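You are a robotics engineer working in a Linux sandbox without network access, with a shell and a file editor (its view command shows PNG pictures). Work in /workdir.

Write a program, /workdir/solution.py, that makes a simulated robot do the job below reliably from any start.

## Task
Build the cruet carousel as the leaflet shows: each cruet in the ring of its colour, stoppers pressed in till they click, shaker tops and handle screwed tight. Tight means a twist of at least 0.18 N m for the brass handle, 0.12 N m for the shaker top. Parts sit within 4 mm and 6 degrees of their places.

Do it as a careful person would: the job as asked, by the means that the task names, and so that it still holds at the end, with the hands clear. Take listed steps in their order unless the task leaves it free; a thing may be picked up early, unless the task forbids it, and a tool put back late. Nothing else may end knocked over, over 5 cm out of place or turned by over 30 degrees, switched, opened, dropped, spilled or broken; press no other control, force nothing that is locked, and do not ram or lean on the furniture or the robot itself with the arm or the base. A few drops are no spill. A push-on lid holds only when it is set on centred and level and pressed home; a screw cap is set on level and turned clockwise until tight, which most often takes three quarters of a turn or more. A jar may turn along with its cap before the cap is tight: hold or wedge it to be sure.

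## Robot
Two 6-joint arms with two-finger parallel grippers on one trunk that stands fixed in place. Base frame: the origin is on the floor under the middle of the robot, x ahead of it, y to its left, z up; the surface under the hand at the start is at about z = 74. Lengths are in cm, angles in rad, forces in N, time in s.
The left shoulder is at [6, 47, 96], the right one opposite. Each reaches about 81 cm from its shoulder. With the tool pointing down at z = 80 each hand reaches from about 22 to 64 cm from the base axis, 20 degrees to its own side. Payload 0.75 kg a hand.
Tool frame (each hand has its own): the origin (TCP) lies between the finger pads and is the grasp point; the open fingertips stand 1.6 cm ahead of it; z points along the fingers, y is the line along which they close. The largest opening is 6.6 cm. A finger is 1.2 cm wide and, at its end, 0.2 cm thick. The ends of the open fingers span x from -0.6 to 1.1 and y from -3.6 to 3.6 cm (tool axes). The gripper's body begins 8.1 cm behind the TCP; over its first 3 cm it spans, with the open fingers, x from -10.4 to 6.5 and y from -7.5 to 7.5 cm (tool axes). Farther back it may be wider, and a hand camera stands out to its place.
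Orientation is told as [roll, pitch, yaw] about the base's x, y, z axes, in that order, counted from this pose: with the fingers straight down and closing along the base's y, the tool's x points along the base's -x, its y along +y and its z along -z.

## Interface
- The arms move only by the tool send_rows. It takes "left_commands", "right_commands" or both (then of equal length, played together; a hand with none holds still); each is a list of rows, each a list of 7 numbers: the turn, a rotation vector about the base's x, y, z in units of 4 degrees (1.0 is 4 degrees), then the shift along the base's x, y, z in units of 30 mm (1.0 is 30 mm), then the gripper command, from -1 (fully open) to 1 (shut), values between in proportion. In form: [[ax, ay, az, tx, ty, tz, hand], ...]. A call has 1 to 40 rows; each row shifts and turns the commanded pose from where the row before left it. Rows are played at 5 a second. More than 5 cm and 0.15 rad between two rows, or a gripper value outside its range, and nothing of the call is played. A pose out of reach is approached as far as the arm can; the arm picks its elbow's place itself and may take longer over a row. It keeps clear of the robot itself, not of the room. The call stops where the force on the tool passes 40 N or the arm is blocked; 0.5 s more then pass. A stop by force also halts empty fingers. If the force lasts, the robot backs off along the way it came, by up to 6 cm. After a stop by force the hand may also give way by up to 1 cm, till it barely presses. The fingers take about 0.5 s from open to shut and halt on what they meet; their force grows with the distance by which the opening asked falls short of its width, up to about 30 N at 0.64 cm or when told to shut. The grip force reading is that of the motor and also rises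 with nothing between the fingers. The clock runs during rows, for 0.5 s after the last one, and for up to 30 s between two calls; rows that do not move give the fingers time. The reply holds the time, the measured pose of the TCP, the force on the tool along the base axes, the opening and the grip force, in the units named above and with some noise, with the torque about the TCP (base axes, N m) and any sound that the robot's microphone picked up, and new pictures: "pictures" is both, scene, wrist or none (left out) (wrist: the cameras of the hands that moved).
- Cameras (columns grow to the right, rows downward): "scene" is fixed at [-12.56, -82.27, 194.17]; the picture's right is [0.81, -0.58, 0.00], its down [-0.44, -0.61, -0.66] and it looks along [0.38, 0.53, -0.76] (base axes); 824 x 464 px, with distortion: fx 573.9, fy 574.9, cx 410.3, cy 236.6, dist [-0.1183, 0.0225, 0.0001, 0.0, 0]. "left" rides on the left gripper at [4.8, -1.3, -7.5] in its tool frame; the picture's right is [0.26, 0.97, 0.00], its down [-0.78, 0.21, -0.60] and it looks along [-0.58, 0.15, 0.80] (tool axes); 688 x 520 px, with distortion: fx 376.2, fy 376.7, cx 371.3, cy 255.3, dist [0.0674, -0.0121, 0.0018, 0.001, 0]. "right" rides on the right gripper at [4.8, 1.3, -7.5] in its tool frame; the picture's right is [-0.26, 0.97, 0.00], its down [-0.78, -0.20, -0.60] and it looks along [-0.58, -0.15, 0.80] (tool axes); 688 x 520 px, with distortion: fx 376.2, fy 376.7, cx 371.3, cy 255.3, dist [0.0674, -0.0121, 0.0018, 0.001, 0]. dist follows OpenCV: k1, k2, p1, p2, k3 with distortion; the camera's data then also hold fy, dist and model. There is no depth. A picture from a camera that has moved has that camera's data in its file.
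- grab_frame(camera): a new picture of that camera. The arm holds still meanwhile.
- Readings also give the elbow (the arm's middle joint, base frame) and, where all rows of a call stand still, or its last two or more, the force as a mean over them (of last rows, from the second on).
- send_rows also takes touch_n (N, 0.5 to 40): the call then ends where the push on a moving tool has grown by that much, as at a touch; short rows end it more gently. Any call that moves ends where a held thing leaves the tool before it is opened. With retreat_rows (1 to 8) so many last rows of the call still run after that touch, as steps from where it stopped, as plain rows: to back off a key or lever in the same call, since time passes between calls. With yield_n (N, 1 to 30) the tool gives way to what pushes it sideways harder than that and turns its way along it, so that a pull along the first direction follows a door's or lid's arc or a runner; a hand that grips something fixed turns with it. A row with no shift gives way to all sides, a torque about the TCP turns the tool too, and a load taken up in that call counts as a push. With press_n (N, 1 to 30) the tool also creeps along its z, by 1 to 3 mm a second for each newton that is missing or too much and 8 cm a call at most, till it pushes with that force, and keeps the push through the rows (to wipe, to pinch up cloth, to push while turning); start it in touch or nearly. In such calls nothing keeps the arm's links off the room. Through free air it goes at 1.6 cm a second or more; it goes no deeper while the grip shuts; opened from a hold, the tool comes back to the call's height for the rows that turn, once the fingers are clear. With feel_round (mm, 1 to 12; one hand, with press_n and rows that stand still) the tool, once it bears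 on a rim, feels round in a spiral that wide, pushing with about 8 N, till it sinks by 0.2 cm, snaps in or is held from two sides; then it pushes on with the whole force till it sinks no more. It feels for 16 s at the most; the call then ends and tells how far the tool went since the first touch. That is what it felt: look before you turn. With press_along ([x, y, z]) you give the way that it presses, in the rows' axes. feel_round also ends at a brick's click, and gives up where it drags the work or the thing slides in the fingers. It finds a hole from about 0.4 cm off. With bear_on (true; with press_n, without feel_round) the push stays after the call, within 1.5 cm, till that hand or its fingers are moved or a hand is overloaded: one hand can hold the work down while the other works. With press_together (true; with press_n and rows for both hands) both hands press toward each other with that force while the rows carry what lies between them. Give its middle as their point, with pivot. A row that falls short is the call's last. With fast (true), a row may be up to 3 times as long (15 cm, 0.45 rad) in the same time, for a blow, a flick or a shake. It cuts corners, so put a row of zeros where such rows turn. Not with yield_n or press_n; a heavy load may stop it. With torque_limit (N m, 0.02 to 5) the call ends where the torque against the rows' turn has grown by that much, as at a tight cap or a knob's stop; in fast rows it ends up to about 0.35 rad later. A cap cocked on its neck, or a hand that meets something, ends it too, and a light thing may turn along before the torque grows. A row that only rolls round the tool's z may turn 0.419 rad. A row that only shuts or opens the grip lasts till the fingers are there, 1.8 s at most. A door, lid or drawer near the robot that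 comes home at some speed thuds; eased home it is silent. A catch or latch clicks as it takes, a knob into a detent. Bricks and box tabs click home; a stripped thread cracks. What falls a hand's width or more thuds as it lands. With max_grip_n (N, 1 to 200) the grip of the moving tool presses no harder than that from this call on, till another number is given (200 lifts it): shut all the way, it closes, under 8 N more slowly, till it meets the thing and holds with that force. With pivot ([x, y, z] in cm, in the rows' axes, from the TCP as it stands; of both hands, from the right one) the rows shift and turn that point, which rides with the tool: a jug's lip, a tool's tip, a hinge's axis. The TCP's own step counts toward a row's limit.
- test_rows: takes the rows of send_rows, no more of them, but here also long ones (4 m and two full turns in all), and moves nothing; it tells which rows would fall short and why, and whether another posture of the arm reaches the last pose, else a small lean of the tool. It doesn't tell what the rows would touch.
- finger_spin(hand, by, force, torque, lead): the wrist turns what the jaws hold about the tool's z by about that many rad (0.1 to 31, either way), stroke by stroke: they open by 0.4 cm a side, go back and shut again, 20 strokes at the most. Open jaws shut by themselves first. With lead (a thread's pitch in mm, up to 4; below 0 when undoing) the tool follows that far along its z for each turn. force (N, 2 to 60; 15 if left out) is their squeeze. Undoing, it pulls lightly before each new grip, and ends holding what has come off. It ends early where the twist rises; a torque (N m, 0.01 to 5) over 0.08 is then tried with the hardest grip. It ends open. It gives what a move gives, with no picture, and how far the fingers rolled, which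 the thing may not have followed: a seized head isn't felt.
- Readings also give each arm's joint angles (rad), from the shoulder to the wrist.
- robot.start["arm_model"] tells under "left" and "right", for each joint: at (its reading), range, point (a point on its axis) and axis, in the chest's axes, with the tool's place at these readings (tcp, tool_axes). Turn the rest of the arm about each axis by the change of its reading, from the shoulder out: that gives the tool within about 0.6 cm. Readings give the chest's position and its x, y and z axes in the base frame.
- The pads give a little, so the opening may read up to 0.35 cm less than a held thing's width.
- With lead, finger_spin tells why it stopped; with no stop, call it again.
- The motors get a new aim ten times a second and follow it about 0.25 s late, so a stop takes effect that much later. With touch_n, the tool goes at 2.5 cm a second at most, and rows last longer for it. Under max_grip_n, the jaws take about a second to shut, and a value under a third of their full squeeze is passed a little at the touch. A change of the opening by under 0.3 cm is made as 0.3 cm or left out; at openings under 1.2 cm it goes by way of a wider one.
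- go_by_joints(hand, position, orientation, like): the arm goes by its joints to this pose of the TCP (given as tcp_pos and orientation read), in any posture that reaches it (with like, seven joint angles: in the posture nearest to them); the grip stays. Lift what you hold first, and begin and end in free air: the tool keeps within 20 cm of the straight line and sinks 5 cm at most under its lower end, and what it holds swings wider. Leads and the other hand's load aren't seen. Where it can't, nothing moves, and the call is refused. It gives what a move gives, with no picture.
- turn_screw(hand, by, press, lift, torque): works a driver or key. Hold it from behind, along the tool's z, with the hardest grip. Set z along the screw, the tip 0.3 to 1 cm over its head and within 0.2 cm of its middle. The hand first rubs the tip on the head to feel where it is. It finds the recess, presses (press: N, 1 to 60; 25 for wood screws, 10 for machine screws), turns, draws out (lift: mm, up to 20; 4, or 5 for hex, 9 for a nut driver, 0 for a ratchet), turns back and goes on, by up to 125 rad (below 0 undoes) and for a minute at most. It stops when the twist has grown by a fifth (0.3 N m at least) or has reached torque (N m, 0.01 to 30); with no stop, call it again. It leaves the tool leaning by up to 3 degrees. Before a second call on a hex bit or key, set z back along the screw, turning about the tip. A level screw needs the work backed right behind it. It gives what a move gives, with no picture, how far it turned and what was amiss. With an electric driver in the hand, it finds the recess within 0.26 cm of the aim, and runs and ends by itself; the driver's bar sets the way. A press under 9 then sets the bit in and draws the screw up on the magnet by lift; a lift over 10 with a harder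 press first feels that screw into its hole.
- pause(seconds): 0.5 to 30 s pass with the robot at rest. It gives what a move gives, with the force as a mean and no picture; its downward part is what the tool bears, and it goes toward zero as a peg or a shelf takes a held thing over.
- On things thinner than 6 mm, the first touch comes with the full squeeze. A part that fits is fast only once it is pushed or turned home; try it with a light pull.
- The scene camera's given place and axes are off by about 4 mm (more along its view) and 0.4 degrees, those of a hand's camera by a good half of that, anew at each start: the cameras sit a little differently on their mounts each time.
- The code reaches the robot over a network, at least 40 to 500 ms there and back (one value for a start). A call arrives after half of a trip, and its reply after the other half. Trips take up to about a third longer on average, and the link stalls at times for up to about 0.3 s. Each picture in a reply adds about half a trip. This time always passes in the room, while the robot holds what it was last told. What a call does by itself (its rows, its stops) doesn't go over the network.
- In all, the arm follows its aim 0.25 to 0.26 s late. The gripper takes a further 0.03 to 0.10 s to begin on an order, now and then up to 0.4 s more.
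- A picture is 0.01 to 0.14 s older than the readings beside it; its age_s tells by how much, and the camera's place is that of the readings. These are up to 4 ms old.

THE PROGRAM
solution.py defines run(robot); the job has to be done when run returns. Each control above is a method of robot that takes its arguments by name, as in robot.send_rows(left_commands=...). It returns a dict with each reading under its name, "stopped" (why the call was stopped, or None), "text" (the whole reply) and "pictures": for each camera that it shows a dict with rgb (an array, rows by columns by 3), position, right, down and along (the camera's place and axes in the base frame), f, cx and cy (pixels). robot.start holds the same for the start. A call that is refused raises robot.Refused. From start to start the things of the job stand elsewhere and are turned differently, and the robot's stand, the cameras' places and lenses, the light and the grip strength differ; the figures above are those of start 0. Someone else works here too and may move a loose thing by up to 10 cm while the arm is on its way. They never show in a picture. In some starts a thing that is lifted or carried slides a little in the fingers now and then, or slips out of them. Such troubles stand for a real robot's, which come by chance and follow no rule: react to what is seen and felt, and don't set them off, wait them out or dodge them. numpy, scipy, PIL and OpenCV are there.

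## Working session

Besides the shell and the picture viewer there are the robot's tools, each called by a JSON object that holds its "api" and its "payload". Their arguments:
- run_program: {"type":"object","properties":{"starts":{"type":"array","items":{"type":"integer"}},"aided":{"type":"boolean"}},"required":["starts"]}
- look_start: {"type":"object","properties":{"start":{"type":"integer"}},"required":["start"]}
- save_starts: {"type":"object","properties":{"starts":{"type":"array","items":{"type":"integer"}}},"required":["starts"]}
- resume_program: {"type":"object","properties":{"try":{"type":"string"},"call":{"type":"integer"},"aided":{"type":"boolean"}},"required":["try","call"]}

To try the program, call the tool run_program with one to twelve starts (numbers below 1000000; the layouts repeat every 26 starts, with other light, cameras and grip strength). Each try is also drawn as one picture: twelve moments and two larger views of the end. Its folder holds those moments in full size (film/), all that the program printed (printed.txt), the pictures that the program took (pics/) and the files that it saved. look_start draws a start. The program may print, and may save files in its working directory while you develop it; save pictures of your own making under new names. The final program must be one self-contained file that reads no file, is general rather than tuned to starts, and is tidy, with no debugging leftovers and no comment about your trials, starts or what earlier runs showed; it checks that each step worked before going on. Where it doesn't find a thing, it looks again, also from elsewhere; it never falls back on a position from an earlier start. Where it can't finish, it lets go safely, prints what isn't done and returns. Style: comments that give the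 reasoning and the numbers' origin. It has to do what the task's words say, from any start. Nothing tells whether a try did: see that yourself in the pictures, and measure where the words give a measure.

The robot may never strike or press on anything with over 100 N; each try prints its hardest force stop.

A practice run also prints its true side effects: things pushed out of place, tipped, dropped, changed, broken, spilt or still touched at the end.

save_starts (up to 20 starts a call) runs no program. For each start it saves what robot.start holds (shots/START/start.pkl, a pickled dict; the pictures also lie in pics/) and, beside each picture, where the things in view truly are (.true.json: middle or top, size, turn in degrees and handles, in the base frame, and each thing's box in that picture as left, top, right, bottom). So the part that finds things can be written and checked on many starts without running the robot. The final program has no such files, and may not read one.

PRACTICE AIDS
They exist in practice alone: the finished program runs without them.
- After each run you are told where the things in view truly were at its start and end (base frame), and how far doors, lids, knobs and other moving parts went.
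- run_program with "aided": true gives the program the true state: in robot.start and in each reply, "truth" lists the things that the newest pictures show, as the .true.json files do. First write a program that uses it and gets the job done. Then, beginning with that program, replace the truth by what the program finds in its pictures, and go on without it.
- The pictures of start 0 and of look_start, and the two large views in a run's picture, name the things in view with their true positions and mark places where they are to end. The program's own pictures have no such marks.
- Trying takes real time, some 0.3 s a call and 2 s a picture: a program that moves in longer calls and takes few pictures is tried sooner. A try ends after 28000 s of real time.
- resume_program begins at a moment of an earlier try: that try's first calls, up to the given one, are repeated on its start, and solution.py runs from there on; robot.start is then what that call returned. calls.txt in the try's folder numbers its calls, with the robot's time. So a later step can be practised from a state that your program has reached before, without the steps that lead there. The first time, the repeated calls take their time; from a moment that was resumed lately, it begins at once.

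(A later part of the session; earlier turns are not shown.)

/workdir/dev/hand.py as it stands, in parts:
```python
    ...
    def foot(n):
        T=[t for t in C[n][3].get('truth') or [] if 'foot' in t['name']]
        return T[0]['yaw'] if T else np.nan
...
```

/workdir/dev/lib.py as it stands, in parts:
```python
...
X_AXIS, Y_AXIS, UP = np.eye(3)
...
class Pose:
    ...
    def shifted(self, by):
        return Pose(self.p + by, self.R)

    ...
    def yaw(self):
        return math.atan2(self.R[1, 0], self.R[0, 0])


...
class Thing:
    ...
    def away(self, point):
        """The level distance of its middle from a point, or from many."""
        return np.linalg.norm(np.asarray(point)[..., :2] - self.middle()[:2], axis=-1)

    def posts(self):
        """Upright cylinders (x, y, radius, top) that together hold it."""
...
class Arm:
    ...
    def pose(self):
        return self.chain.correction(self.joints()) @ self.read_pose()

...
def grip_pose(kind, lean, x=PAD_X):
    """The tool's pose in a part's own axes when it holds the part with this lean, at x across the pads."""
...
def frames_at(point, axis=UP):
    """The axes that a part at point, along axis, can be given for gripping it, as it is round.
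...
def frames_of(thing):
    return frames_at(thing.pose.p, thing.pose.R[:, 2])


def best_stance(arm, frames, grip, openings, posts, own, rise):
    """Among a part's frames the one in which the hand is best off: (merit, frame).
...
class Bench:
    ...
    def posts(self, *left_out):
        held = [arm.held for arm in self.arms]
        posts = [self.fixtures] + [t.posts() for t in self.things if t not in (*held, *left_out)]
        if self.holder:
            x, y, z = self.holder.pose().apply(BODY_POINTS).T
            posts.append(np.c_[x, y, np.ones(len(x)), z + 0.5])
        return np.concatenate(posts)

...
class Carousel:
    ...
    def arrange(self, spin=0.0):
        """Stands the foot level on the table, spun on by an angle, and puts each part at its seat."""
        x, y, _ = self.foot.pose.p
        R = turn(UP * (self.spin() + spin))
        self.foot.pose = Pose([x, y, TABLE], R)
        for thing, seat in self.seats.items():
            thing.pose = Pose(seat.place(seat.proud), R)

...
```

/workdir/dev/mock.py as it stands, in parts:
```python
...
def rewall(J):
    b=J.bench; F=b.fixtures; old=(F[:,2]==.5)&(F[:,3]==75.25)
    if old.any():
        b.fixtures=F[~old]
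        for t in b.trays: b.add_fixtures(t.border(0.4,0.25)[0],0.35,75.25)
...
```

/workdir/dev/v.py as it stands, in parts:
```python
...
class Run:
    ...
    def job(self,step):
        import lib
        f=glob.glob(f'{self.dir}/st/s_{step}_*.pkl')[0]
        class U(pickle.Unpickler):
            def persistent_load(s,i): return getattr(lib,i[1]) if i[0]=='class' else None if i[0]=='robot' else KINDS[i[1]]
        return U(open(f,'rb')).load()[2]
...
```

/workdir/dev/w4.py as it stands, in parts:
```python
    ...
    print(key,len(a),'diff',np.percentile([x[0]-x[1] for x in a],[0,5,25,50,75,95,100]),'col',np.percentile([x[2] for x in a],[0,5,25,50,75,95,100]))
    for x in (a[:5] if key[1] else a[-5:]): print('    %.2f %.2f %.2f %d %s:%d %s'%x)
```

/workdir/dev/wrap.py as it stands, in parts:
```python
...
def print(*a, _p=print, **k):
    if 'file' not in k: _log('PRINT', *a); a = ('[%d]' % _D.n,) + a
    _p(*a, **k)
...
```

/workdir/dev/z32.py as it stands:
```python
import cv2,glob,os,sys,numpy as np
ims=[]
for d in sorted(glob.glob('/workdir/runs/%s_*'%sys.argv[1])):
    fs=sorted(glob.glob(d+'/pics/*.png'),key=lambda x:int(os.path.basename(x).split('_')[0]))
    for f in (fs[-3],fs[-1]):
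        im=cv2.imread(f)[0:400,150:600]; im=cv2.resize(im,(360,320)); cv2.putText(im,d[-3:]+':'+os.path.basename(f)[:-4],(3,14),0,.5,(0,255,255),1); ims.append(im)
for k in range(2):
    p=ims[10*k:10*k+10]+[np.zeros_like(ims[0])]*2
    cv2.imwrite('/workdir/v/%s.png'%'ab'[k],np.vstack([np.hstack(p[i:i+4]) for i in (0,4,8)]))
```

{"api": "run_program", "payload": {"starts": [114,115,117,118,119,121,122,123,124,129], "aided": false}}

```text
start 114: the program ran to its end; ended at 1848 s after 960 calls; force stops 0; side effects: none; picture: runs/039_start114/film.png
truly, at the start (base frame, cm): carousel foot middle [50.2, 7.5, 78.6], turned -17.0 degrees; ball cage middle [58.6, -29.0, 75.4], turned -90.0 degrees; steel ball middle [36.3, 48.0, 75.5], turned -90.0 degrees; steel ball middle [40.7, 42.6, 75.5], turned 55.0 degrees; steel ball middle [40.9, 35.7, 75.5], turned 118.0 degrees; steel ball middle [36.3, 34.2, 75.5], turned -90.0 degrees; steel ball middle [36.3, 29.6, 75.5], turned -90.0 degrees; steel ball middle [36.3, 25.0, 75.5], turned -90.0 degrees; bamboo platter middle [53.3, 32.7, 76.1], turned -90.0 degrees; brass collar middle [64.5, 49.2, 74.9], turned -174.0 degrees; soy bottle middle [62.3, -10.3, 78.3], turned -90.0 degrees; vinegar bottle middle [62.3, -17.7, 78.3], turned -90.0 degrees; chilli pot middle [54.3, -10.3, 76.9], turned -90.0 degrees; chilli pot lid middle [46.9, -17.0, 75.9], turned 43.0 degrees; salt shaker middle [54.3, -17.7, 77.5], turned -90.0 degrees; pepper shaker middle [46.0, -10.3, 77.5], turned -90.0 degrees
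truly, at the end (base frame, cm): carousel foot middle [38.0, 4.0, 78.6], turned -30.0 degrees; bamboo platter middle [37.9, 3.9, 79.2], turned -86.0 degrees; brass collar middle [38.0, 4.0, 81.3], turned 49.0 degrees; soy bottle middle [44.7, 4.4, 82.4], turned -10.0 degrees; vinegar bottle middle [39.6, 10.5, 82.4], turned -142.0 degrees; chilli pot middle [32.1, 7.6, 81.0], turned -142.0 degrees; chilli pot lid middle [32.2, 7.6, 84.1], turned -5.0 degrees; salt shaker middle [32.8, -0.4, 81.6], turned -11.0 degrees; pepper shaker middle [40.4, -2.5, 81.6], turned -14.0 degrees; brass handle middle [38.0, 4.0, 84.8], turned -172.0 degrees; bottle stopper middle [39.6, 10.5, 86.5], turned -112.0 degrees; bottle stopper middle [44.7, 4.4, 86.5], turned 94.0 degrees; shaker top middle [32.8, -0.4, 84.1], turned -93.0 degrees; shaker top middle [40.4, -2.5, 84.1], turned 35.0 degrees; bearing tray middle [49.8, 36.4, 74.6], turned -90.0 degrees; cruet tray middle [49.8, -21.5, 74.6], turned -90.0 degrees
Looking again, since the fingers missed the lid.
The carousel is built.

start 115: the program ran to its end; ended at 1863 s after 1000 calls; force stops 0; side effects: none; picture: runs/039_start115/film.png
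truly, at the start (base frame, cm): carousel foot middle [50.4, 8.1, 78.6], turned -22.0 degrees; ball cage middle [63.6, -29.0, 75.4], turned -90.0 degrees; steel ball middle [41.3, 48.0, 75.5], turned -90.0 degrees; steel ball middle [41.3, 43.4, 75.5], turned -90.0 degrees; steel ball middle [45.5, 39.1, 75.5], turned -92.0 degrees; steel ball middle [41.3, 34.2, 75.5], turned -90.0 degrees; steel ball middle [41.3, 29.6, 75.5], turned -90.0 degrees; steel ball middle [41.3, 25.0, 75.5], turned -90.0 degrees; bamboo platter middle [58.3, 32.7, 76.1], turned -90.0 degrees; brass collar middle [51.5, 49.2, 74.9], turned 9.0 degrees; soy bottle middle [52.2, -33.9, 78.3], turned -149.0 degrees; vinegar bottle middle [67.3, -17.7, 78.3], turned -90.0 degrees; chilli pot middle [57.4, -12.8, 76.9], turned 2.0 degrees; chilli pot lid middle [48.6, -17.5, 75.9], turned 134.0 degrees; salt shaker middle [55.7, -18.9, 77.5], turned -22.0 degrees; pepper shaker middle [51.0, -10.3, 77.5], turned -90.0 degrees
truly, at the end (base frame, cm): bamboo platter middle [42.8, 4.6, 79.2], turned -93.0 degrees; brass collar middle [42.8, 4.6, 81.3], turned -176.0 degrees; soy bottle middle [49.6, 4.2, 82.4], turned 15.0 degrees; vinegar bottle middle [45.3, 10.9, 82.4], turned 74.0 degrees; chilli pot middle [37.5, 9.0, 81.0], turned -76.0 degrees; chilli pot lid middle [37.5, 9.1, 84.1], turned 56.0 degrees; salt shaker middle [37.0, 1.0, 81.6], turned 23.0 degrees; pepper shaker middle [44.6, -2.0, 81.6], turned -46.0 degrees; brass handle middle [42.8, 4.6, 84.8], turned 176.0 degrees; bottle stopper middle [49.6, 4.2, 86.5], turned 47.0 degrees; bottle stopper middle [45.3, 10.9, 86.5], turned -133.0 degrees; shaker top middle [37.0, 1.0, 84.1], turned 36.0 degrees; shaker top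 middle [44.6, -2.0, 84.1], turned 165.0 degrees; bearing tray middle [54.8, 36.5, 74.6], turned -90.0 degrees; cruet tray middle [54.8, -21.5, 74.6], turned -90.0 degrees
Easing the handle, since it has jammed short of its seat.
The carousel is built.

start 117: the program ran to its end; ended at 2084 s after 919 calls; force stops 0; side effects: none; picture: runs/039_start117/film.png
truly, at the start (base frame, cm): carousel foot middle [46.1, -3.2, 78.6], turned -82.0 degrees; ball cage middle [53.6, -39.0, 75.4], turned -90.0 degrees; steel ball middle [30.8, 39.0, 75.5], turned -93.0 degrees; steel ball middle [34.2, 30.9, 75.5], turned 161.0 degrees; steel ball middle [30.4, 29.8, 75.5], turned -93.0 degrees; steel ball middle [30.2, 25.2, 75.5], turned -93.0 degrees; steel ball middle [30.0, 20.6, 75.5], turned -93.0 degrees; steel ball middle [29.8, 16.0, 75.5], turned -93.0 degrees; bamboo platter middle [47.1, 22.9, 76.1], turned -93.0 degrees; brass collar middle [39.0, 39.1, 74.9], turned 72.0 degrees; soy bottle middle [56.4, -21.4, 78.3], turned 151.0 degrees; vinegar bottle middle [57.3, -27.7, 78.3], turned -90.0 degrees; chilli pot middle [47.8, -27.3, 76.9], turned -2.0 degrees; chilli pot lid middle [41.0, -27.7, 75.9], turned -90.0 degrees; salt shaker middle [33.2, -43.1, 77.5], turned 141.0 degrees; pepper shaker middle [36.8, -18.7, 77.5], turned -137.0 degrees
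truly, at the end (base frame, cm): carousel foot middle [31.8, 0.4, 78.6], turned -66.0 degrees; bamboo platter middle [31.9, 0.4, 79.2], turned -63.0 degrees; brass collar middle [31.8, 0.4, 81.3], turned 58.0 degrees; soy bottle middle [38.0, 3.4, 82.4], turned -122.0 degrees; vinegar bottle middle [30.9, 7.0, 82.4], turned -143.0 degrees; chilli pot middle [25.1, 1.6, 81.0], turned -41.0 degrees; chilli pot lid middle [25.2, 1.6, 84.1], turned -132.0 degrees; salt shaker middle [28.8, -5.6, 81.6], turned -154.0 degrees; pepper shaker middle [36.7, -4.5, 81.6], turned -56.0 degrees; brass handle middle [31.8, 0.4, 84.8], turned 101.0 degrees; bottle stopper middle [38.0, 3.4, 86.5], turned -45.0 degrees; bottle stopper middle [30.9, 7.0, 86.5], turned 55.0 degrees; shaker top middle [28.8, -5.6, 84.1], turned -147.0 degrees; shaker top middle [36.7, -4.5, 84.1], turned -106.0 degrees; cruet tray middle [44.8, -31.5, 74.6], turned -90.0 degrees; bearing tray middle [43.8, 26.9, 74.6], turned -93.0 degrees
The carousel is built.

start 118: the program ran to its end; ended at 1961 s after 999 calls; force stops 0; side effects: none; picture: runs/039_start118/film.png
truly, at the start (base frame, cm): carousel foot middle [51.8, -8.0, 78.6], turned -74.0 degrees; ball cage middle [62.1, -45.4, 75.4], turned -31.0 degrees; steel ball middle [41.3, 33.0, 75.5], turned -90.0 degrees; steel ball middle [41.3, 28.4, 75.5], turned -90.0 degrees; steel ball middle [43.8, 19.5, 75.5], turned 13.0 degrees; steel ball middle [45.6, 29.6, 75.5], turned 95.0 degrees; steel ball middle [41.3, 14.6, 75.5], turned -90.0 degrees; steel ball middle [41.3, 10.0, 75.5], turned -90.0 degrees; bamboo platter middle [58.3, 17.7, 76.1], turned -90.0 degrees; brass collar middle [52.7, 31.8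, 74.9], turned 113.0 degrees; soy bottle middle [65.9, -26.2, 78.3], turned -111.0 degrees; vinegar bottle middle [67.3, -32.7, 78.3], turned -90.0 degrees; chilli pot middle [59.3, -25.3, 76.9], turned -90.0 degrees; chilli pot lid middle [55.8, -31.9, 75.9], turned -98.0 degrees; salt shaker middle [41.1, -49.1, 77.5], turned -133.0 degrees; pepper shaker middle [48.1, -23.5, 77.5], turned 0.0 degrees
truly, at the end (base frame, cm): carousel foot middle [42.3, -4.2, 78.6], turned -76.0 degrees; bamboo platter middle [42.3, -4.2, 79.2], turned -159.0 degrees; brass collar middle [42.3, -4.2, 81.3], turned 48.0 degrees; soy bottle middle [44.7, -10.6, 82.4], turned -106.0 degrees; vinegar bottle middle [49.0, -4.0, 82.4], turned 68.0 degrees; chilli pot middle [44.1, 2.4, 81.0], turned -127.0 degrees; chilli pot lid middle [44.1, 2.4, 84.1], turned 60.0 degrees; salt shaker middle [36.6, -0.4, 81.6], turned -130.0 degrees; pepper shaker middle [36.9, -8.5, 81.6], turned -31.0 degrees; brass handle middle [42.3, -4.2, 84.8], turned 118.0 degrees; bottle stopper middle [49.0, -4.0, 86.5], turned -62.0 degrees; bottle stopper middle [44.7, -10.6, 86.5], turned 80.0 degrees; shaker top middle [36.6, -0.4, 84.1], turned -59.0 degrees; shaker top middle [36.9, -8.5, 84.1], turned 102.0 degrees; cruet tray middle [54.9, -36.5, 74.6], turned -90.0 degrees; bearing tray middle [54.8, 21.5, 74.6], turned -90.0 degrees
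The carousel is built.

start 119: the program ran to its end; ended at 2241 s after 1077 calls; force stops 0; side effects: none; picture: runs/039_start119/film.png
truly, at the start (base frame, cm): carousel foot middle [50.5, -1.1, 78.6], turned -95.0 degrees; ball cage middle [58.6, -39.0, 75.4], turned -90.0 degrees; steel ball middle [36.3, 38.0, 75.5], turned -90.0 degrees; steel ball middle [48.9, 32.7, 75.5], turned 32.0 degrees; steel ball middle [40.3, 27.4, 75.5], turned 164.0 degrees; steel ball middle [43.0, 35.3, 75.5], turned -150.0 degrees; steel ball middle [36.3, 19.6, 75.5], turned -90.0 degrees; steel ball middle [36.3, 15.0, 75.5], turned -90.0 degrees; bamboo platter middle [53.3, 22.7, 76.1], turned -90.0 degrees; brass collar middle [51.1, 37.5, 74.9], turned 134.0 degrees; soy bottle middle [60.6, -20.8, 78.3], turned 124.0 degrees; vinegar bottle middle [62.3, -27.7, 78.3], turned -90.0 degrees; chilli pot middle [54.3, -20.3, 76.9], turned -90.0 degrees; chilli pot lid middle [45.3, -26.7, 75.9], turned -54.0 degrees; salt shaker middle [54.3, -27.7, 77.5], turned -90.0 degrees; pepper shaker middle [46.0, -20.3, 77.5], turned -90.0 degrees
truly, at the end (base frame, cm): carousel foot middle [38.0, -2.1, 78.6], turned -89.0 degrees; ball cage middle [38.0, -2.0, 76.5], turned -29.0 degrees; bamboo platter middle [38.0, -2.0, 79.2], turned -158.0 degrees; brass collar middle [38.0, -2.1, 81.3], turned 34.0 degrees; soy bottle middle [40.6, -8.3, 82.4], turned 125.0 degrees; vinegar bottle middle [44.8, -1.5, 82.4], turned 157.0 degrees; chilli pot middle [39.6, 4.7, 81.0], turned 148.0 degrees; chilli pot lid middle [39.6, 4.7, 84.1], turned -176.0 degrees; salt shaker middle [32.1, 1.6, 81.6], turned -99.0 degrees; pepper shaker middle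 [32.7, -6.5, 81.6], turned -99.0 degrees; brass handle middle [38.0, -2.1, 84.8], turned 108.0 degrees; bottle stopper middle [40.6, -8.3, 86.5], turned -127.0 degrees; bottle stopper middle [44.8, -1.5, 86.5], turned 87.0 degrees; shaker top middle [32.7, -6.5, 84.1], turned 171.0 degrees; shaker top middle [32.1, 1.6, 84.1], turned 7.0 degrees; cruet tray middle [49.8, -31.5, 74.6], turned -90.0 degrees
Easing the handle, since it has jammed short of its seat.
Easing the handle, since it has jammed short of its seat.
The carousel is built.

start 121: the program ran to its end; ended at 2240 s after 1109 calls; force stops 0; side effects: none; picture: runs/039_start121/film.png
truly, at the start (base frame, cm): carousel foot middle [47.9, 2.7, 78.6], turned 68.0 degrees; ball cage middle [53.6, -34.0, 75.4], turned -90.0 degrees; steel ball middle [31.3, 43.0, 75.5], turned -90.0 degrees; steel ball middle [35.5, 36.0, 75.5], turned -53.0 degrees; steel ball middle [31.3, 33.8, 75.5], turned -90.0 degrees; steel ball middle [31.3, 29.2, 75.5], turned -90.0 degrees; steel ball middle [31.3, 24.6, 75.5], turned -90.0 degrees; steel ball middle [31.3, 20.0, 75.5], turned -90.0 degrees; bamboo platter middle [48.3, 27.7, 76.1], turned -90.0 degrees; brass collar middle [40.0, 44.2, 74.9], turned -77.0 degrees; soy bottle middle [57.3, -15.3, 78.3], turned -90.0 degrees; vinegar bottle middle [57.3, -22.7, 78.3], turned -90.0 degrees; chilli pot middle [49.3, -15.3, 76.9], turned -90.0 degrees; chilli pot lid middle [41.0, -22.7, 75.9], turned -90.0 degrees; salt shaker middle [49.3, -22.7, 77.5], turned -90.0 degrees; pepper shaker middle [41.0, -15.3, 77.5], turned -90.0 degrees
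truly, at the end (base frame, cm): bamboo platter middle [32.3, -1.3, 79.2], turned 171.0 degrees; brass collar middle [32.3, -1.3, 81.3], turned -70.0 degrees; soy bottle middle [31.2, -8.0, 82.4], turned -102.0 degrees; vinegar bottle middle [38.4, -4.3, 82.4], turned 29.0 degrees; chilli pot middle [37.1, 3.6, 81.0], turned 134.0 degrees; chilli pot lid middle [37.1, 3.6, 84.1], turned 12.0 degrees; salt shaker middle [29.3, 4.8, 81.6], turned -153.0 degrees; pepper shaker middle [25.5, -2.4, 81.6], turned -161.0 degrees; brass handle middle [32.3, -1.3, 84.8], turned -178.0 degrees; bottle stopper middle [38.4, -4.3, 86.5], turned -50.0 degrees; bottle stopper middle [31.2, -8.0, 86.5], turned -104.0 degrees; shaker top middle [25.5, -2.4, 84.1], turned -142.0 degrees; shaker top middle [29.3, 4.8, 84.1], turned -35.0 degrees; bearing tray middle [44.8, 31.5, 74.6], turned -90.0 degrees; cruet tray middle [44.8, -26.5, 74.6], turned -90.0 degrees; red napkin middle [71.5, 36.2, 76.3], its own corners [[67.6, 38.8, 74.1], [71.3, 26.4, 74.1], [75.8, 37.7, 77.9], [74.8, 47.9, 74.4]], 18% lying open
Looking again, since the stopper is not where it was.
Looking again, since the stopper has not clicked.
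Looking again, since the stopper has not clicked.
Looking again, since the stopper has not clicked.
Looking again, since the fingers missed the stopper.
The carousel is built.

start 122: the program ran to its end; ended at 2021 s after 1027 calls; force stops 0; side effects: none; picture: runs/039_start122/film.png
truly, at the start (base frame, cm): carousel foot middle [43.4, 8.5, 78.6], turned 92.0 degrees; ball cage middle [53.6, -29.0, 75.4], turned -90.0 degrees; steel ball middle [36.5, 48.6, 75.5], turned -152.0 degrees; steel ball middle [31.3, 43.4, 75.5], turned -90.0 degrees; steel ball middle [35.9, 43.4, 75.5], turned -80.0 degrees; steel ball middle [35.3, 38.2, 75.5], turned 158.0 degrees; steel ball middle [31.3, 29.6, 75.5], turned -90.0 degrees; steel ball middle [31.3, 25.0, 75.5], turned -90.0 degrees; bamboo platter middle [48.3, 32.7, 76.1], turned -90.0 degrees; brass collar middle [50.8, 49.4, 74.9], turned -61.0 degrees; soy bottle middle [57.3, -10.3, 78.3], turned -90.0 degrees; vinegar bottle middle [57.3, -17.7, 78.3], turned -90.0 degrees; chilli pot middle [49.3, -10.3, 76.9], turned -90.0 degrees; chilli pot lid middle [41.0, -17.7, 75.9], turned -90.0 degrees; salt shaker middle [49.3, -17.7, 77.5], turned -90.0 degrees; pepper shaker middle [43.0, -9.9, 77.5], turned 141.0 degrees
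truly, at the end (base frame, cm): carousel foot middle [31.6, 3.5, 78.6], turned 78.0 degrees; bamboo platter middle [31.6, 3.5, 79.2], turned -61.0 degrees; brass collar middle [31.6, 3.5, 81.3], turned 114.0 degrees; soy bottle middle [37.4, 6.8, 82.4], turned 31.0 degrees; vinegar bottle middle [30.2, 10.1, 82.4], turned -162.0 degrees; chilli pot middle [24.7, 4.3, 81.0], turned -147.0 degrees; chilli pot lid middle [24.7, 4.3, 84.1], turned -146.0 degrees; salt shaker middle [28.7, -2.8, 81.6], turned -15.0 degrees; pepper shaker middle [36.5, -1.1, 81.6], turned -119.0 degrees; brass handle middle [31.6, 3.5, 84.8], turned 133.0 degrees; bottle stopper middle [37.4, 6.8, 86.5], turned -3.0 degrees; bottle stopper middle [30.2, 10.1, 86.5], turned -161.0 degrees; shaker top middle [36.5, -1.1, 84.1], turned 3.0 degrees; shaker top middle [28.7, -2.8, 84.1], turned 173.0 degrees; bearing tray middle [44.8, 36.5, 74.6], turned -90.0 degrees; cruet tray middle [44.8, -21.5, 74.6], turned -90.0 degrees
Easing the handle, since it has jammed short of its seat.
Looking again, since the pepper is not where it was.
The carousel is built.

start 123: the program ran to its end; ended at 339 s after 178 calls; force stops 0; side effects: none; picture: runs/039_start123/film.png
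truly, at the start (base frame, cm): carousel foot middle [59.0, -5.0, 78.6], turned -91.0 degrees; ball cage middle [58.9, -39.8, 75.4], turned 5.0 degrees; steel ball middle [41.3, 38.0, 75.5], turned -90.0 degrees; steel ball middle [45.4, 34.1, 75.5], turned -32.0 degrees; steel ball middle [41.3, 28.8, 75.5], turned -90.0 degrees; steel ball middle [41.3, 24.2, 75.5], turned -90.0 degrees; steel ball middle [41.3, 19.6, 75.5], turned -90.0 degrees; steel ball middle [41.3, 15.0, 75.5], turned -90.0 degrees; bamboo platter middle [58.3, 22.7, 76.1], turned -90.0 degrees; brass collar middle [52.6, 39.3, 74.9], turned 4.0 degrees; soy bottle middle [66.3, -20.3, 78.3], turned -89.0 degrees; vinegar bottle middle [66.5, -26.6, 78.3], turned 125.0 degrees; chilli pot middle [58.3, -20.5, 76.9], turned -89.0 degrees; chilli pot lid middle [50.2, -28.1, 75.9], turned -89.0 degrees; salt shaker middle [58.5, -27.9, 77.5], turned -89.0 degrees; pepper shaker middle [52.1, -20.5, 77.5], turned 97.0 degrees
truly, at the end (base frame, cm): carousel foot middle [66.0, -4.4, 78.6], turned -90.0 degrees; ball cage middle [58.9, -39.8, 75.4], turned 5.0 degrees; steel ball middle [41.3, 19.6, 75.5], turned -90.0 degrees; steel ball middle [41.3, 15.0, 75.5], turned -90.0 degrees; bamboo platter middle [58.3, 22.7, 76.1], turned -90.0 degrees; soy bottle middle [66.3, -20.3, 78.3], turned -89.0 degrees; vinegar bottle middle [66.5, -26.6, 78.3], turned 125.0 degrees; chilli pot middle [58.3, -20.5, 76.9], turned -89.0 degrees; chilli pot lid middle [50.2, -28.1, 75.9], turned -89.0 degrees; salt shaker middle [58.5, -27.9, 77.5], turned -89.0 degrees; pepper shaker middle [52.1, -20.5, 77.5], turned 97.0 degrees; brass handle middle [67.8, 37.9, 77.6], turned -59.0 degrees; bottle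 stopper middle [38.3, -23.5, 75.7], turned -139.0 degrees; bottle stopper middle [43.5, -24.6, 75.7], turned -6.0 degrees; shaker top middle [41.8, -40.7, 75.3], turned -13.0 degrees; shaker top middle [47.2, -40.3, 75.3], turned 98.0 degrees
Looking again, since the carousel is not where it was.
Looking again, since the foot is out of reach.
Looking again, since the foot is out of reach.
Looking again, since the foot is out of reach.
Looking again, since the foot is out of reach.
Looking again, since the foot is out of reach.
Looking again, since the foot is out of reach.
Looking again, since the foot is out of reach.
Looking again, since the foot is out of reach.
Looking again, since the foot is out of reach.
Not done: place the foot; mount a cage; mount a ball; mount a ball; mount a ball; mount a ball; mount a ball; mount a ball; mount a platter; mount a collar; mount a handle; mount a soy; mount a vinegar; mount a chilli; mount a salt; mount a pepper; mount a lid; mount a stopper; mount a stopper; mount a top; mount a top.

start 124: the program ran to its end; ended at 1787 s after 937 calls; force stops 0; side effects: none; picture: runs/039_start124/film.png
truly, at the start (base frame, cm): carousel foot middle [53.3, -12.6, 78.6], turned -83.0 degrees; ball cage middle [54.2, -48.5, 75.4], turned -178.0 degrees; steel ball middle [36.3, 28.0, 75.5], turned -90.0 degrees; steel ball middle [40.9, 20.5, 75.5], turned 74.0 degrees; steel ball middle [36.3, 18.8, 75.5], turned -90.0 degrees; steel ball middle [40.0, 26.3, 75.5], turned -68.0 degrees; steel ball middle [36.3, 9.6, 75.5], turned -90.0 degrees; steel ball middle [36.3, 5.0, 75.5], turned -90.0 degrees; bamboo platter middle [53.3, 12.7, 76.1], turned -90.0 degrees; brass collar middle [56.5, 29.2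, 74.9], turned -95.0 degrees; soy bottle middle [62.3, -30.3, 78.3], turned -90.0 degrees; vinegar bottle middle [53.7, -36.0, 78.3], turned 32.0 degrees; chilli pot middle [51.3, -28.9, 76.9], turned 170.0 degrees; chilli pot lid middle [46.9, -35.4, 75.9], turned 4.0 degrees; salt shaker middle [44.0, -53.1, 77.5], turned 2.0 degrees; pepper shaker middle [43.1, -29.2, 77.5], turned -150.0 degrees
truly, at the end (base frame, cm): carousel foot middle [37.0, -8.7, 78.6], turned -68.0 degrees; bamboo platter middle [37.0, -8.7, 79.2], turned 158.0 degrees; brass collar middle [37.0, -8.7, 81.3], turned -79.0 degrees; soy bottle middle [34.5, -15.1, 82.4], turned -125.0 degrees; vinegar bottle middle [42.2, -13.1, 82.4], turned 25.0 degrees; chilli pot middle [42.8, -5.1, 81.0], turned 58.0 degrees; chilli pot lid middle [42.7, -5.1, 84.1], turned -31.0 degrees; salt shaker middle [35.4, -2.2, 81.6], turned -21.0 degrees; pepper shaker middle [30.3, -8.3, 81.6], turned 146.0 degrees; brass handle middle [37.0, -8.7, 84.8], turned -170.0 degrees; bottle stopper middle [34.5, -15.1, 86.5], turned 90.0 degrees; bottle stopper middle [42.2, -13.1, 86.5], turned 40.0 degrees; shaker top middle [30.3, -8.3, 84.1], turned 51.0 degrees; shaker top middle [35.4, -2.2, 84.1], turned -148.0 degrees; cruet tray middle [49.8, -41.5, 74.6], turned -90.0 degrees; bearing tray middle [49.8, 16.5, 74.6], turned -90.0 degrees
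Looking again, since the fingers missed the lid.
The carousel is built.

start 129: the program ran to its end; ended at 1674 s after 927 calls; force stops 0; side effects: none; picture: runs/039_start129/film.png
truly, at the start (base frame, cm): carousel foot middle [48.5, -10.0, 78.6], turned -89.0 degrees; ball cage middle [58.6, -44.0, 75.4], turned -90.0 degrees; steel ball middle [40.8, 33.3, 75.5], turned -129.0 degrees; steel ball middle [36.3, 28.4, 75.5], turned -90.0 degrees; steel ball middle [40.1, 29.0, 75.5], turned 151.0 degrees; steel ball middle [39.9, 23.9, 75.5], turned 118.0 degrees; steel ball middle [36.3, 14.6, 75.5], turned -90.0 degrees; steel ball middle [36.3, 10.0, 75.5], turned -90.0 degrees; bamboo platter middle [53.3, 17.7, 76.1], turned -90.0 degrees; brass collar middle [59.9, 32.4, 74.9], turned 112.0 degrees; soy bottle middle [62.3, -25.3, 78.3], turned -90.0 degrees; vinegar bottle middle [38.7, -31.4, 78.3], turned -168.0 degrees; chilli pot middle [45.1, -29.2, 76.9], turned 111.0 degrees; chilli pot lid middle [47.5, -48.4, 75.9], turned 126.0 degrees; salt shaker middle [54.3, -32.7, 77.5], turned -90.0 degrees; pepper shaker middle [44.5, -23.5, 77.5], turned 93.0 degrees
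truly, at the end (base frame, cm): carousel foot middle [36.9, -2.8, 78.6], turned -76.0 degrees; bamboo platter middle [37.0, -2.7, 79.2], turned 173.0 degrees; brass collar middle [36.9, -2.8, 81.3], turned 50.0 degrees; soy bottle middle [36.2, -9.5, 82.4], turned -132.0 degrees; vinegar bottle middle [43.2, -5.6, 82.4], turned -39.0 degrees; chilli pot middle [41.6, 2.2, 81.0], turned -21.0 degrees; chilli pot lid middle [41.5, 2.2, 84.1], turned -97.0 degrees; salt shaker middle [33.7, 3.3, 81.6], turned -134.0 degrees; pepper shaker middle [30.3, -3.9, 81.6], turned 28.0 degrees; brass handle middle [36.9, -2.8, 84.8], turned -85.0 degrees; bottle stopper middle [36.2, -9.5, 86.5], turned 46.0 degrees; shaker top middle [30.3, -3.9, 84.1], turned -95.0 degrees; shaker top middle [33.7, 3.3, 84.1], turned -90.0 degrees; cruet tray middle [49.8, -36.5, 74.6], turned -90.0 degrees; bearing tray middle [49.8, 21.5, 74.6], turned -90.0 degrees
The carousel is built.
```

```bash
cd /workdir; ls -d runs/03[2-5]_start{71,45,35,61,72,46,55,57,62,63,89,98} 2>/dev/null; python dev/z32.py 039; cd dev; cat > z34.py <<'EOF'
from mock import *
R=Run(sys.argv[1].replace('.','_start')); J=R.job(1); b=J.bench; b.holder=None; rewall(J); foot=J.carousel.foot
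print(foot.pose.p,[(t.kind,t.pose.p[:2].round()) for t in b.things if t.away(foot.pose.p)<30 and t.kind!='ball'], len(b.fixtures))
F=b.fixtures; print(F[(F[:,2]==2.0)].round(0)[:, [0,1,3]].tolist())
foot.pose.p[:2]=(66,-4.4); J.carousel.arrange(); around,own=b.posts(foot),foot.posts()
for arm in b.arms:
    for lean in (.6,.75,.9,1.05,1.2):
        for up in (0,1.5):
            g=grip_pose('foot',lean).shifted(UP*up)
            m,f=best_stance(arm,frames_of(foot),g,(1.2,2.8),around,own,6.0); m2,f2=best_stance(arm,frames_at(np.array([42.,-3,74])),g,[2.2],around,None,6.0); m3,_=best_stance(arm,frames_at(np.array([57.,-4,74])),g,[2.2],around,None,6.0)
            print(arm.side,lean,up,'%.2f %.2f %.2f'%(m,m2,m3), f and '%.2f'%f.yaw())
EOF
python z34.py $(ls -d ../runs/03[2-5]_start{71,45} 2>/dev/null | tail -1 | sed 's/.*runs.//; s/_start/./')
```

```text
runs/032_start55
runs/032_start57
runs/032_start61
runs/032_start62
runs/032_start63
runs/032_start71
runs/033_start98
runs/035_start72
runs/035_start89Traceback (most recent call last):
  File "/workdir/dev/z34.py", line 2, in <module>
    R=Run(sys.argv[1].replace('.','_start')); J=R.job(1); b=J.bench; b.holder=None; rewall(J); foot=J.carousel.foot
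                                                ~~~~~^^^
  File "/workdir/dev/v.py", line 33, in job
    return U(open(f,'rb')).load()[2]
           ~~~~~~~~~~~~~~~~~~~~^^
  File "/workdir/dev/v.py", line 32, in persistent_load
    def persistent_load(s,i): return getattr(lib,i[1]) if i[0]=='class' else None if i[0]=='robot' else KINDS[i[1]]
                                     ~~~~~~~^^^^^^^^^^
AttributeError: module 'lib' has no attribute 'Job'
```

View /workdir/runs/039_start123/film.png

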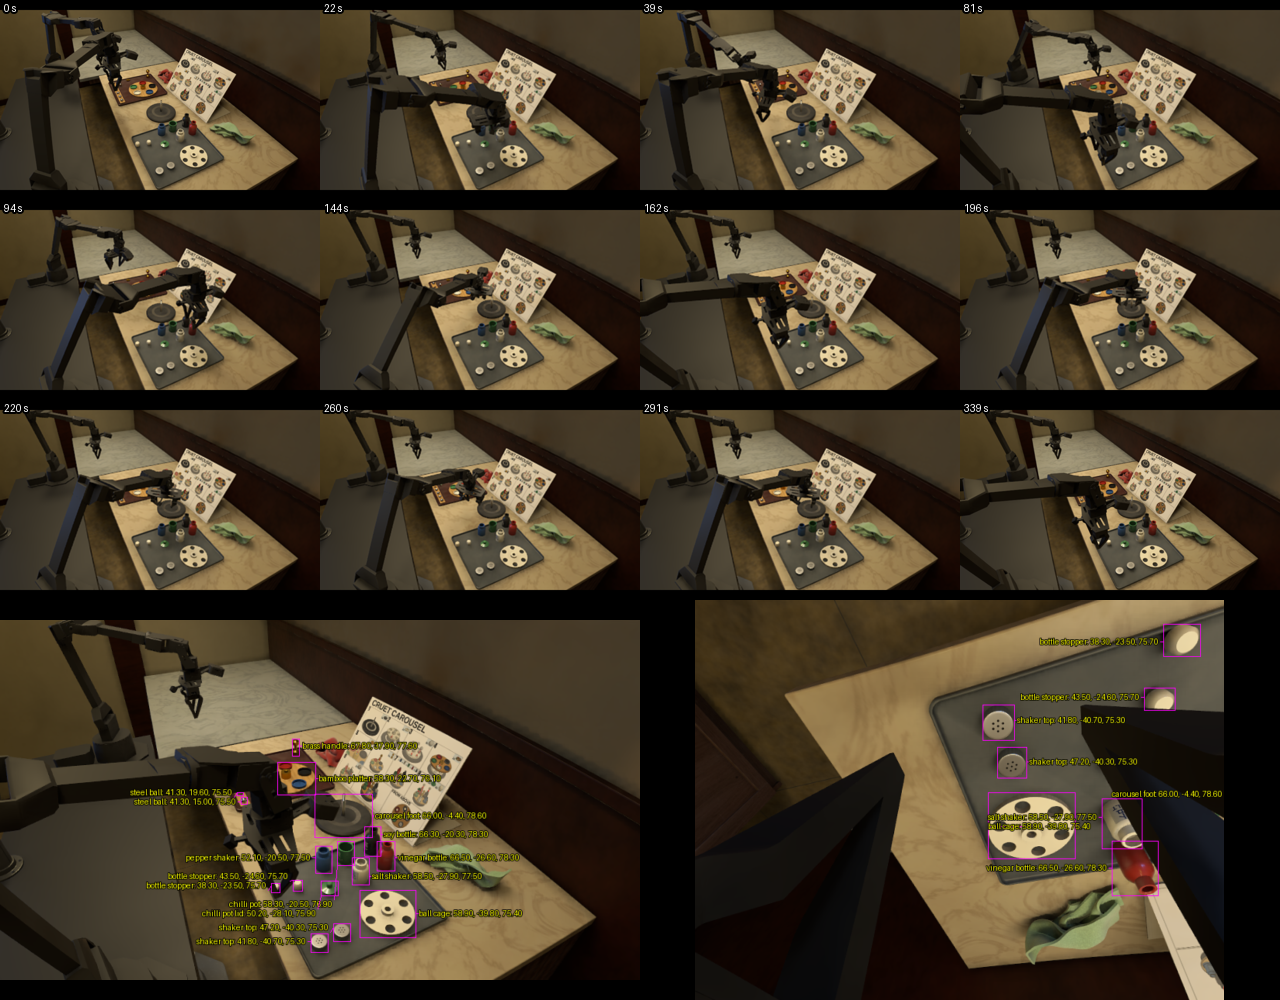

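```bash
cd /workdir/dev; cat ../src/[a-z]_*.py > lib.py; python z34.py 032.71
```

```text
[58.65 -4.67 74.  ] [('foot', array([59., -5.])), ('platter', array([58., 23.])), ('chilli', array([ 58., -20.])), ('salt', array([ 58., -28.])), ('pepper', array([ 52., -20.])), ('soy', array([ 66., -20.])), ('vinegar', array([ 66., -26.])), ('lid', array([ 50., -28.])), ('stopper', array([ 43., -24.])), ('stopper', array([ 38., -23.]))] 837
[[77.0, -0.0, 79.0], [77.0, 2.0, 79.0], [77.0, 11.0, 81.0], [77.0, 12.0, 81.0], [77.0, 15.0, 81.0], [79.0, -14.0, 80.0], [79.0, -12.0, 81.0], [79.0, -1.0, 83.0], [79.0, -1.0, 82.0], [78.0, 2.0, 82.0], [78.0, 3.0, 82.0], [79.0, 8.0, 84.0], [78.0, 10.0, 83.0], [77.0, 11.0, 81.0], [79.0, 14.0, 85.0], [79.0, 16.0, 85.0], [78.0, 17.0, 84.0], [80.0, -13.0, 83.0], [81.0, -13.0, 84.0], [81.0, -11.0, 84.0], [80.0, -8.0, 84.0], [81.0, -5.0, 85.0], [80.0, -2.0, 85.0], [81.0, 0.0, 85.0], [81.0, 2.0, 86.0], [81.0, 5.0, 87.0], [81.0, 6.0, 86.0], [80.0, 7.0, 86.0], [80.0, 10.0, 87.0], [81.0, 13.0, 88.0], [80.0, 15.0, 88.0], [81.0, 15.0, 88.0], [83.0, -17.0, 86.0], [83.0, -15.0, 87.0], [82.0, -13.0, 85.0], [81.0, -11.0, 84.0], [83.0, -9.0, 87.0], [83.0, -9.0, 88.0], [83.0, -6.0, 89.0], [83.0, -4.0, 88.0], [82.0, 2.0, 88.0], [82.0, 4.0, 89.0], [81.0, 5.0, 88.0], [83.0, 8.0, 91.0], [83.0, 10.0, 91.0], [82.0, 11.0, 90.0], [85.0, -17.0, 90.0], [85.0, -16.0, 90.0], [84.0, -15.0, 89.0], [85.0, -9.0, 91.0], [85.0, -8.0, 91.0], [84.0, -6.0, 91.0], [84.0, -4.0, 91.0], [85.0, -3.0, 92.0], [84.0, -1.0, 92.0], [83.0, 1.0, 90.0], [84.0, 8.0, 93.0], [86.0, -19.0, 91.0], [86.0, -17.0, 91.0], [87.0, -17.0, 93.0], [86.0, -10.0, 92.0], [87.0, -8.0, 95.0], [87.0, -5.0, 96.0], [87.0, -4.0, 96.0], [85.0, -1.0, 93.0], [86.0, 1.0, 96.0], [87.0, 2.0, 97.0], [87.0, 5.0, 97.0], [86.0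, 6.0, 97.0], [88.0, -16.0, 96.0], [88.0, -8.0, 96.0], [88.0, -6.0, 97.0], [87.0, -4.0, 97.0], [88.0, -1.0, 99.0], [89.0, -1.0, 100.0], [88.0, 2.0, 98.0], [89.0, 5.0, 101.0], [89.0, 6.0, 101.0], [88.0, 11.0, 100.0], [88.0, 13.0, 100.0], [90.0, -6.0, 101.0], [90.0, -4.0, 102.0], [90.0, -3.0, 101.0], [90.0, -1.0, 102.0], [90.0, 1.0, 102.0], [89.0, 7.0, 102.0]]
left 0.6 0 -inf 1.12 -inf None
left 0.6 1.5 -inf 1.13 -inf None
left 0.75 0 -inf 1.04 -inf None
left 0.75 1.5 -inf 1.04 1.01 None
left 0.9 0 -inf 0.98 0.83 None
left 0.9 1.5 -inf 0.99 0.85 None
left 1.05 0 -inf 0.89 0.60 None
left 1.05 1.5 -inf 0.96 0.69 None
left 1.2 0 -inf -4.38 -4.63 None
left 1.2 1.5 -inf 0.88 0.64 None
right 0.6 0 -inf 1.06 1.11 None
right 0.6 1.5 -inf 1.07 1.11 None
right 0.75 0 -inf 1.02 1.03 None
right 0.75 1.5 -inf 1.02 1.06 None
right 0.9 0 -inf 0.99 0.99 None
right 0.9 1.5 -inf 1.00 1.01 None
right 1.05 0 -inf 0.90 0.85 None
right 1.05 1.5 0.60 0.97 0.93 0.79
right 1.2 0 -inf -4.39 -4.44 None
right 1.2 1.5 -2.89 0.87 0.82 0.79
```

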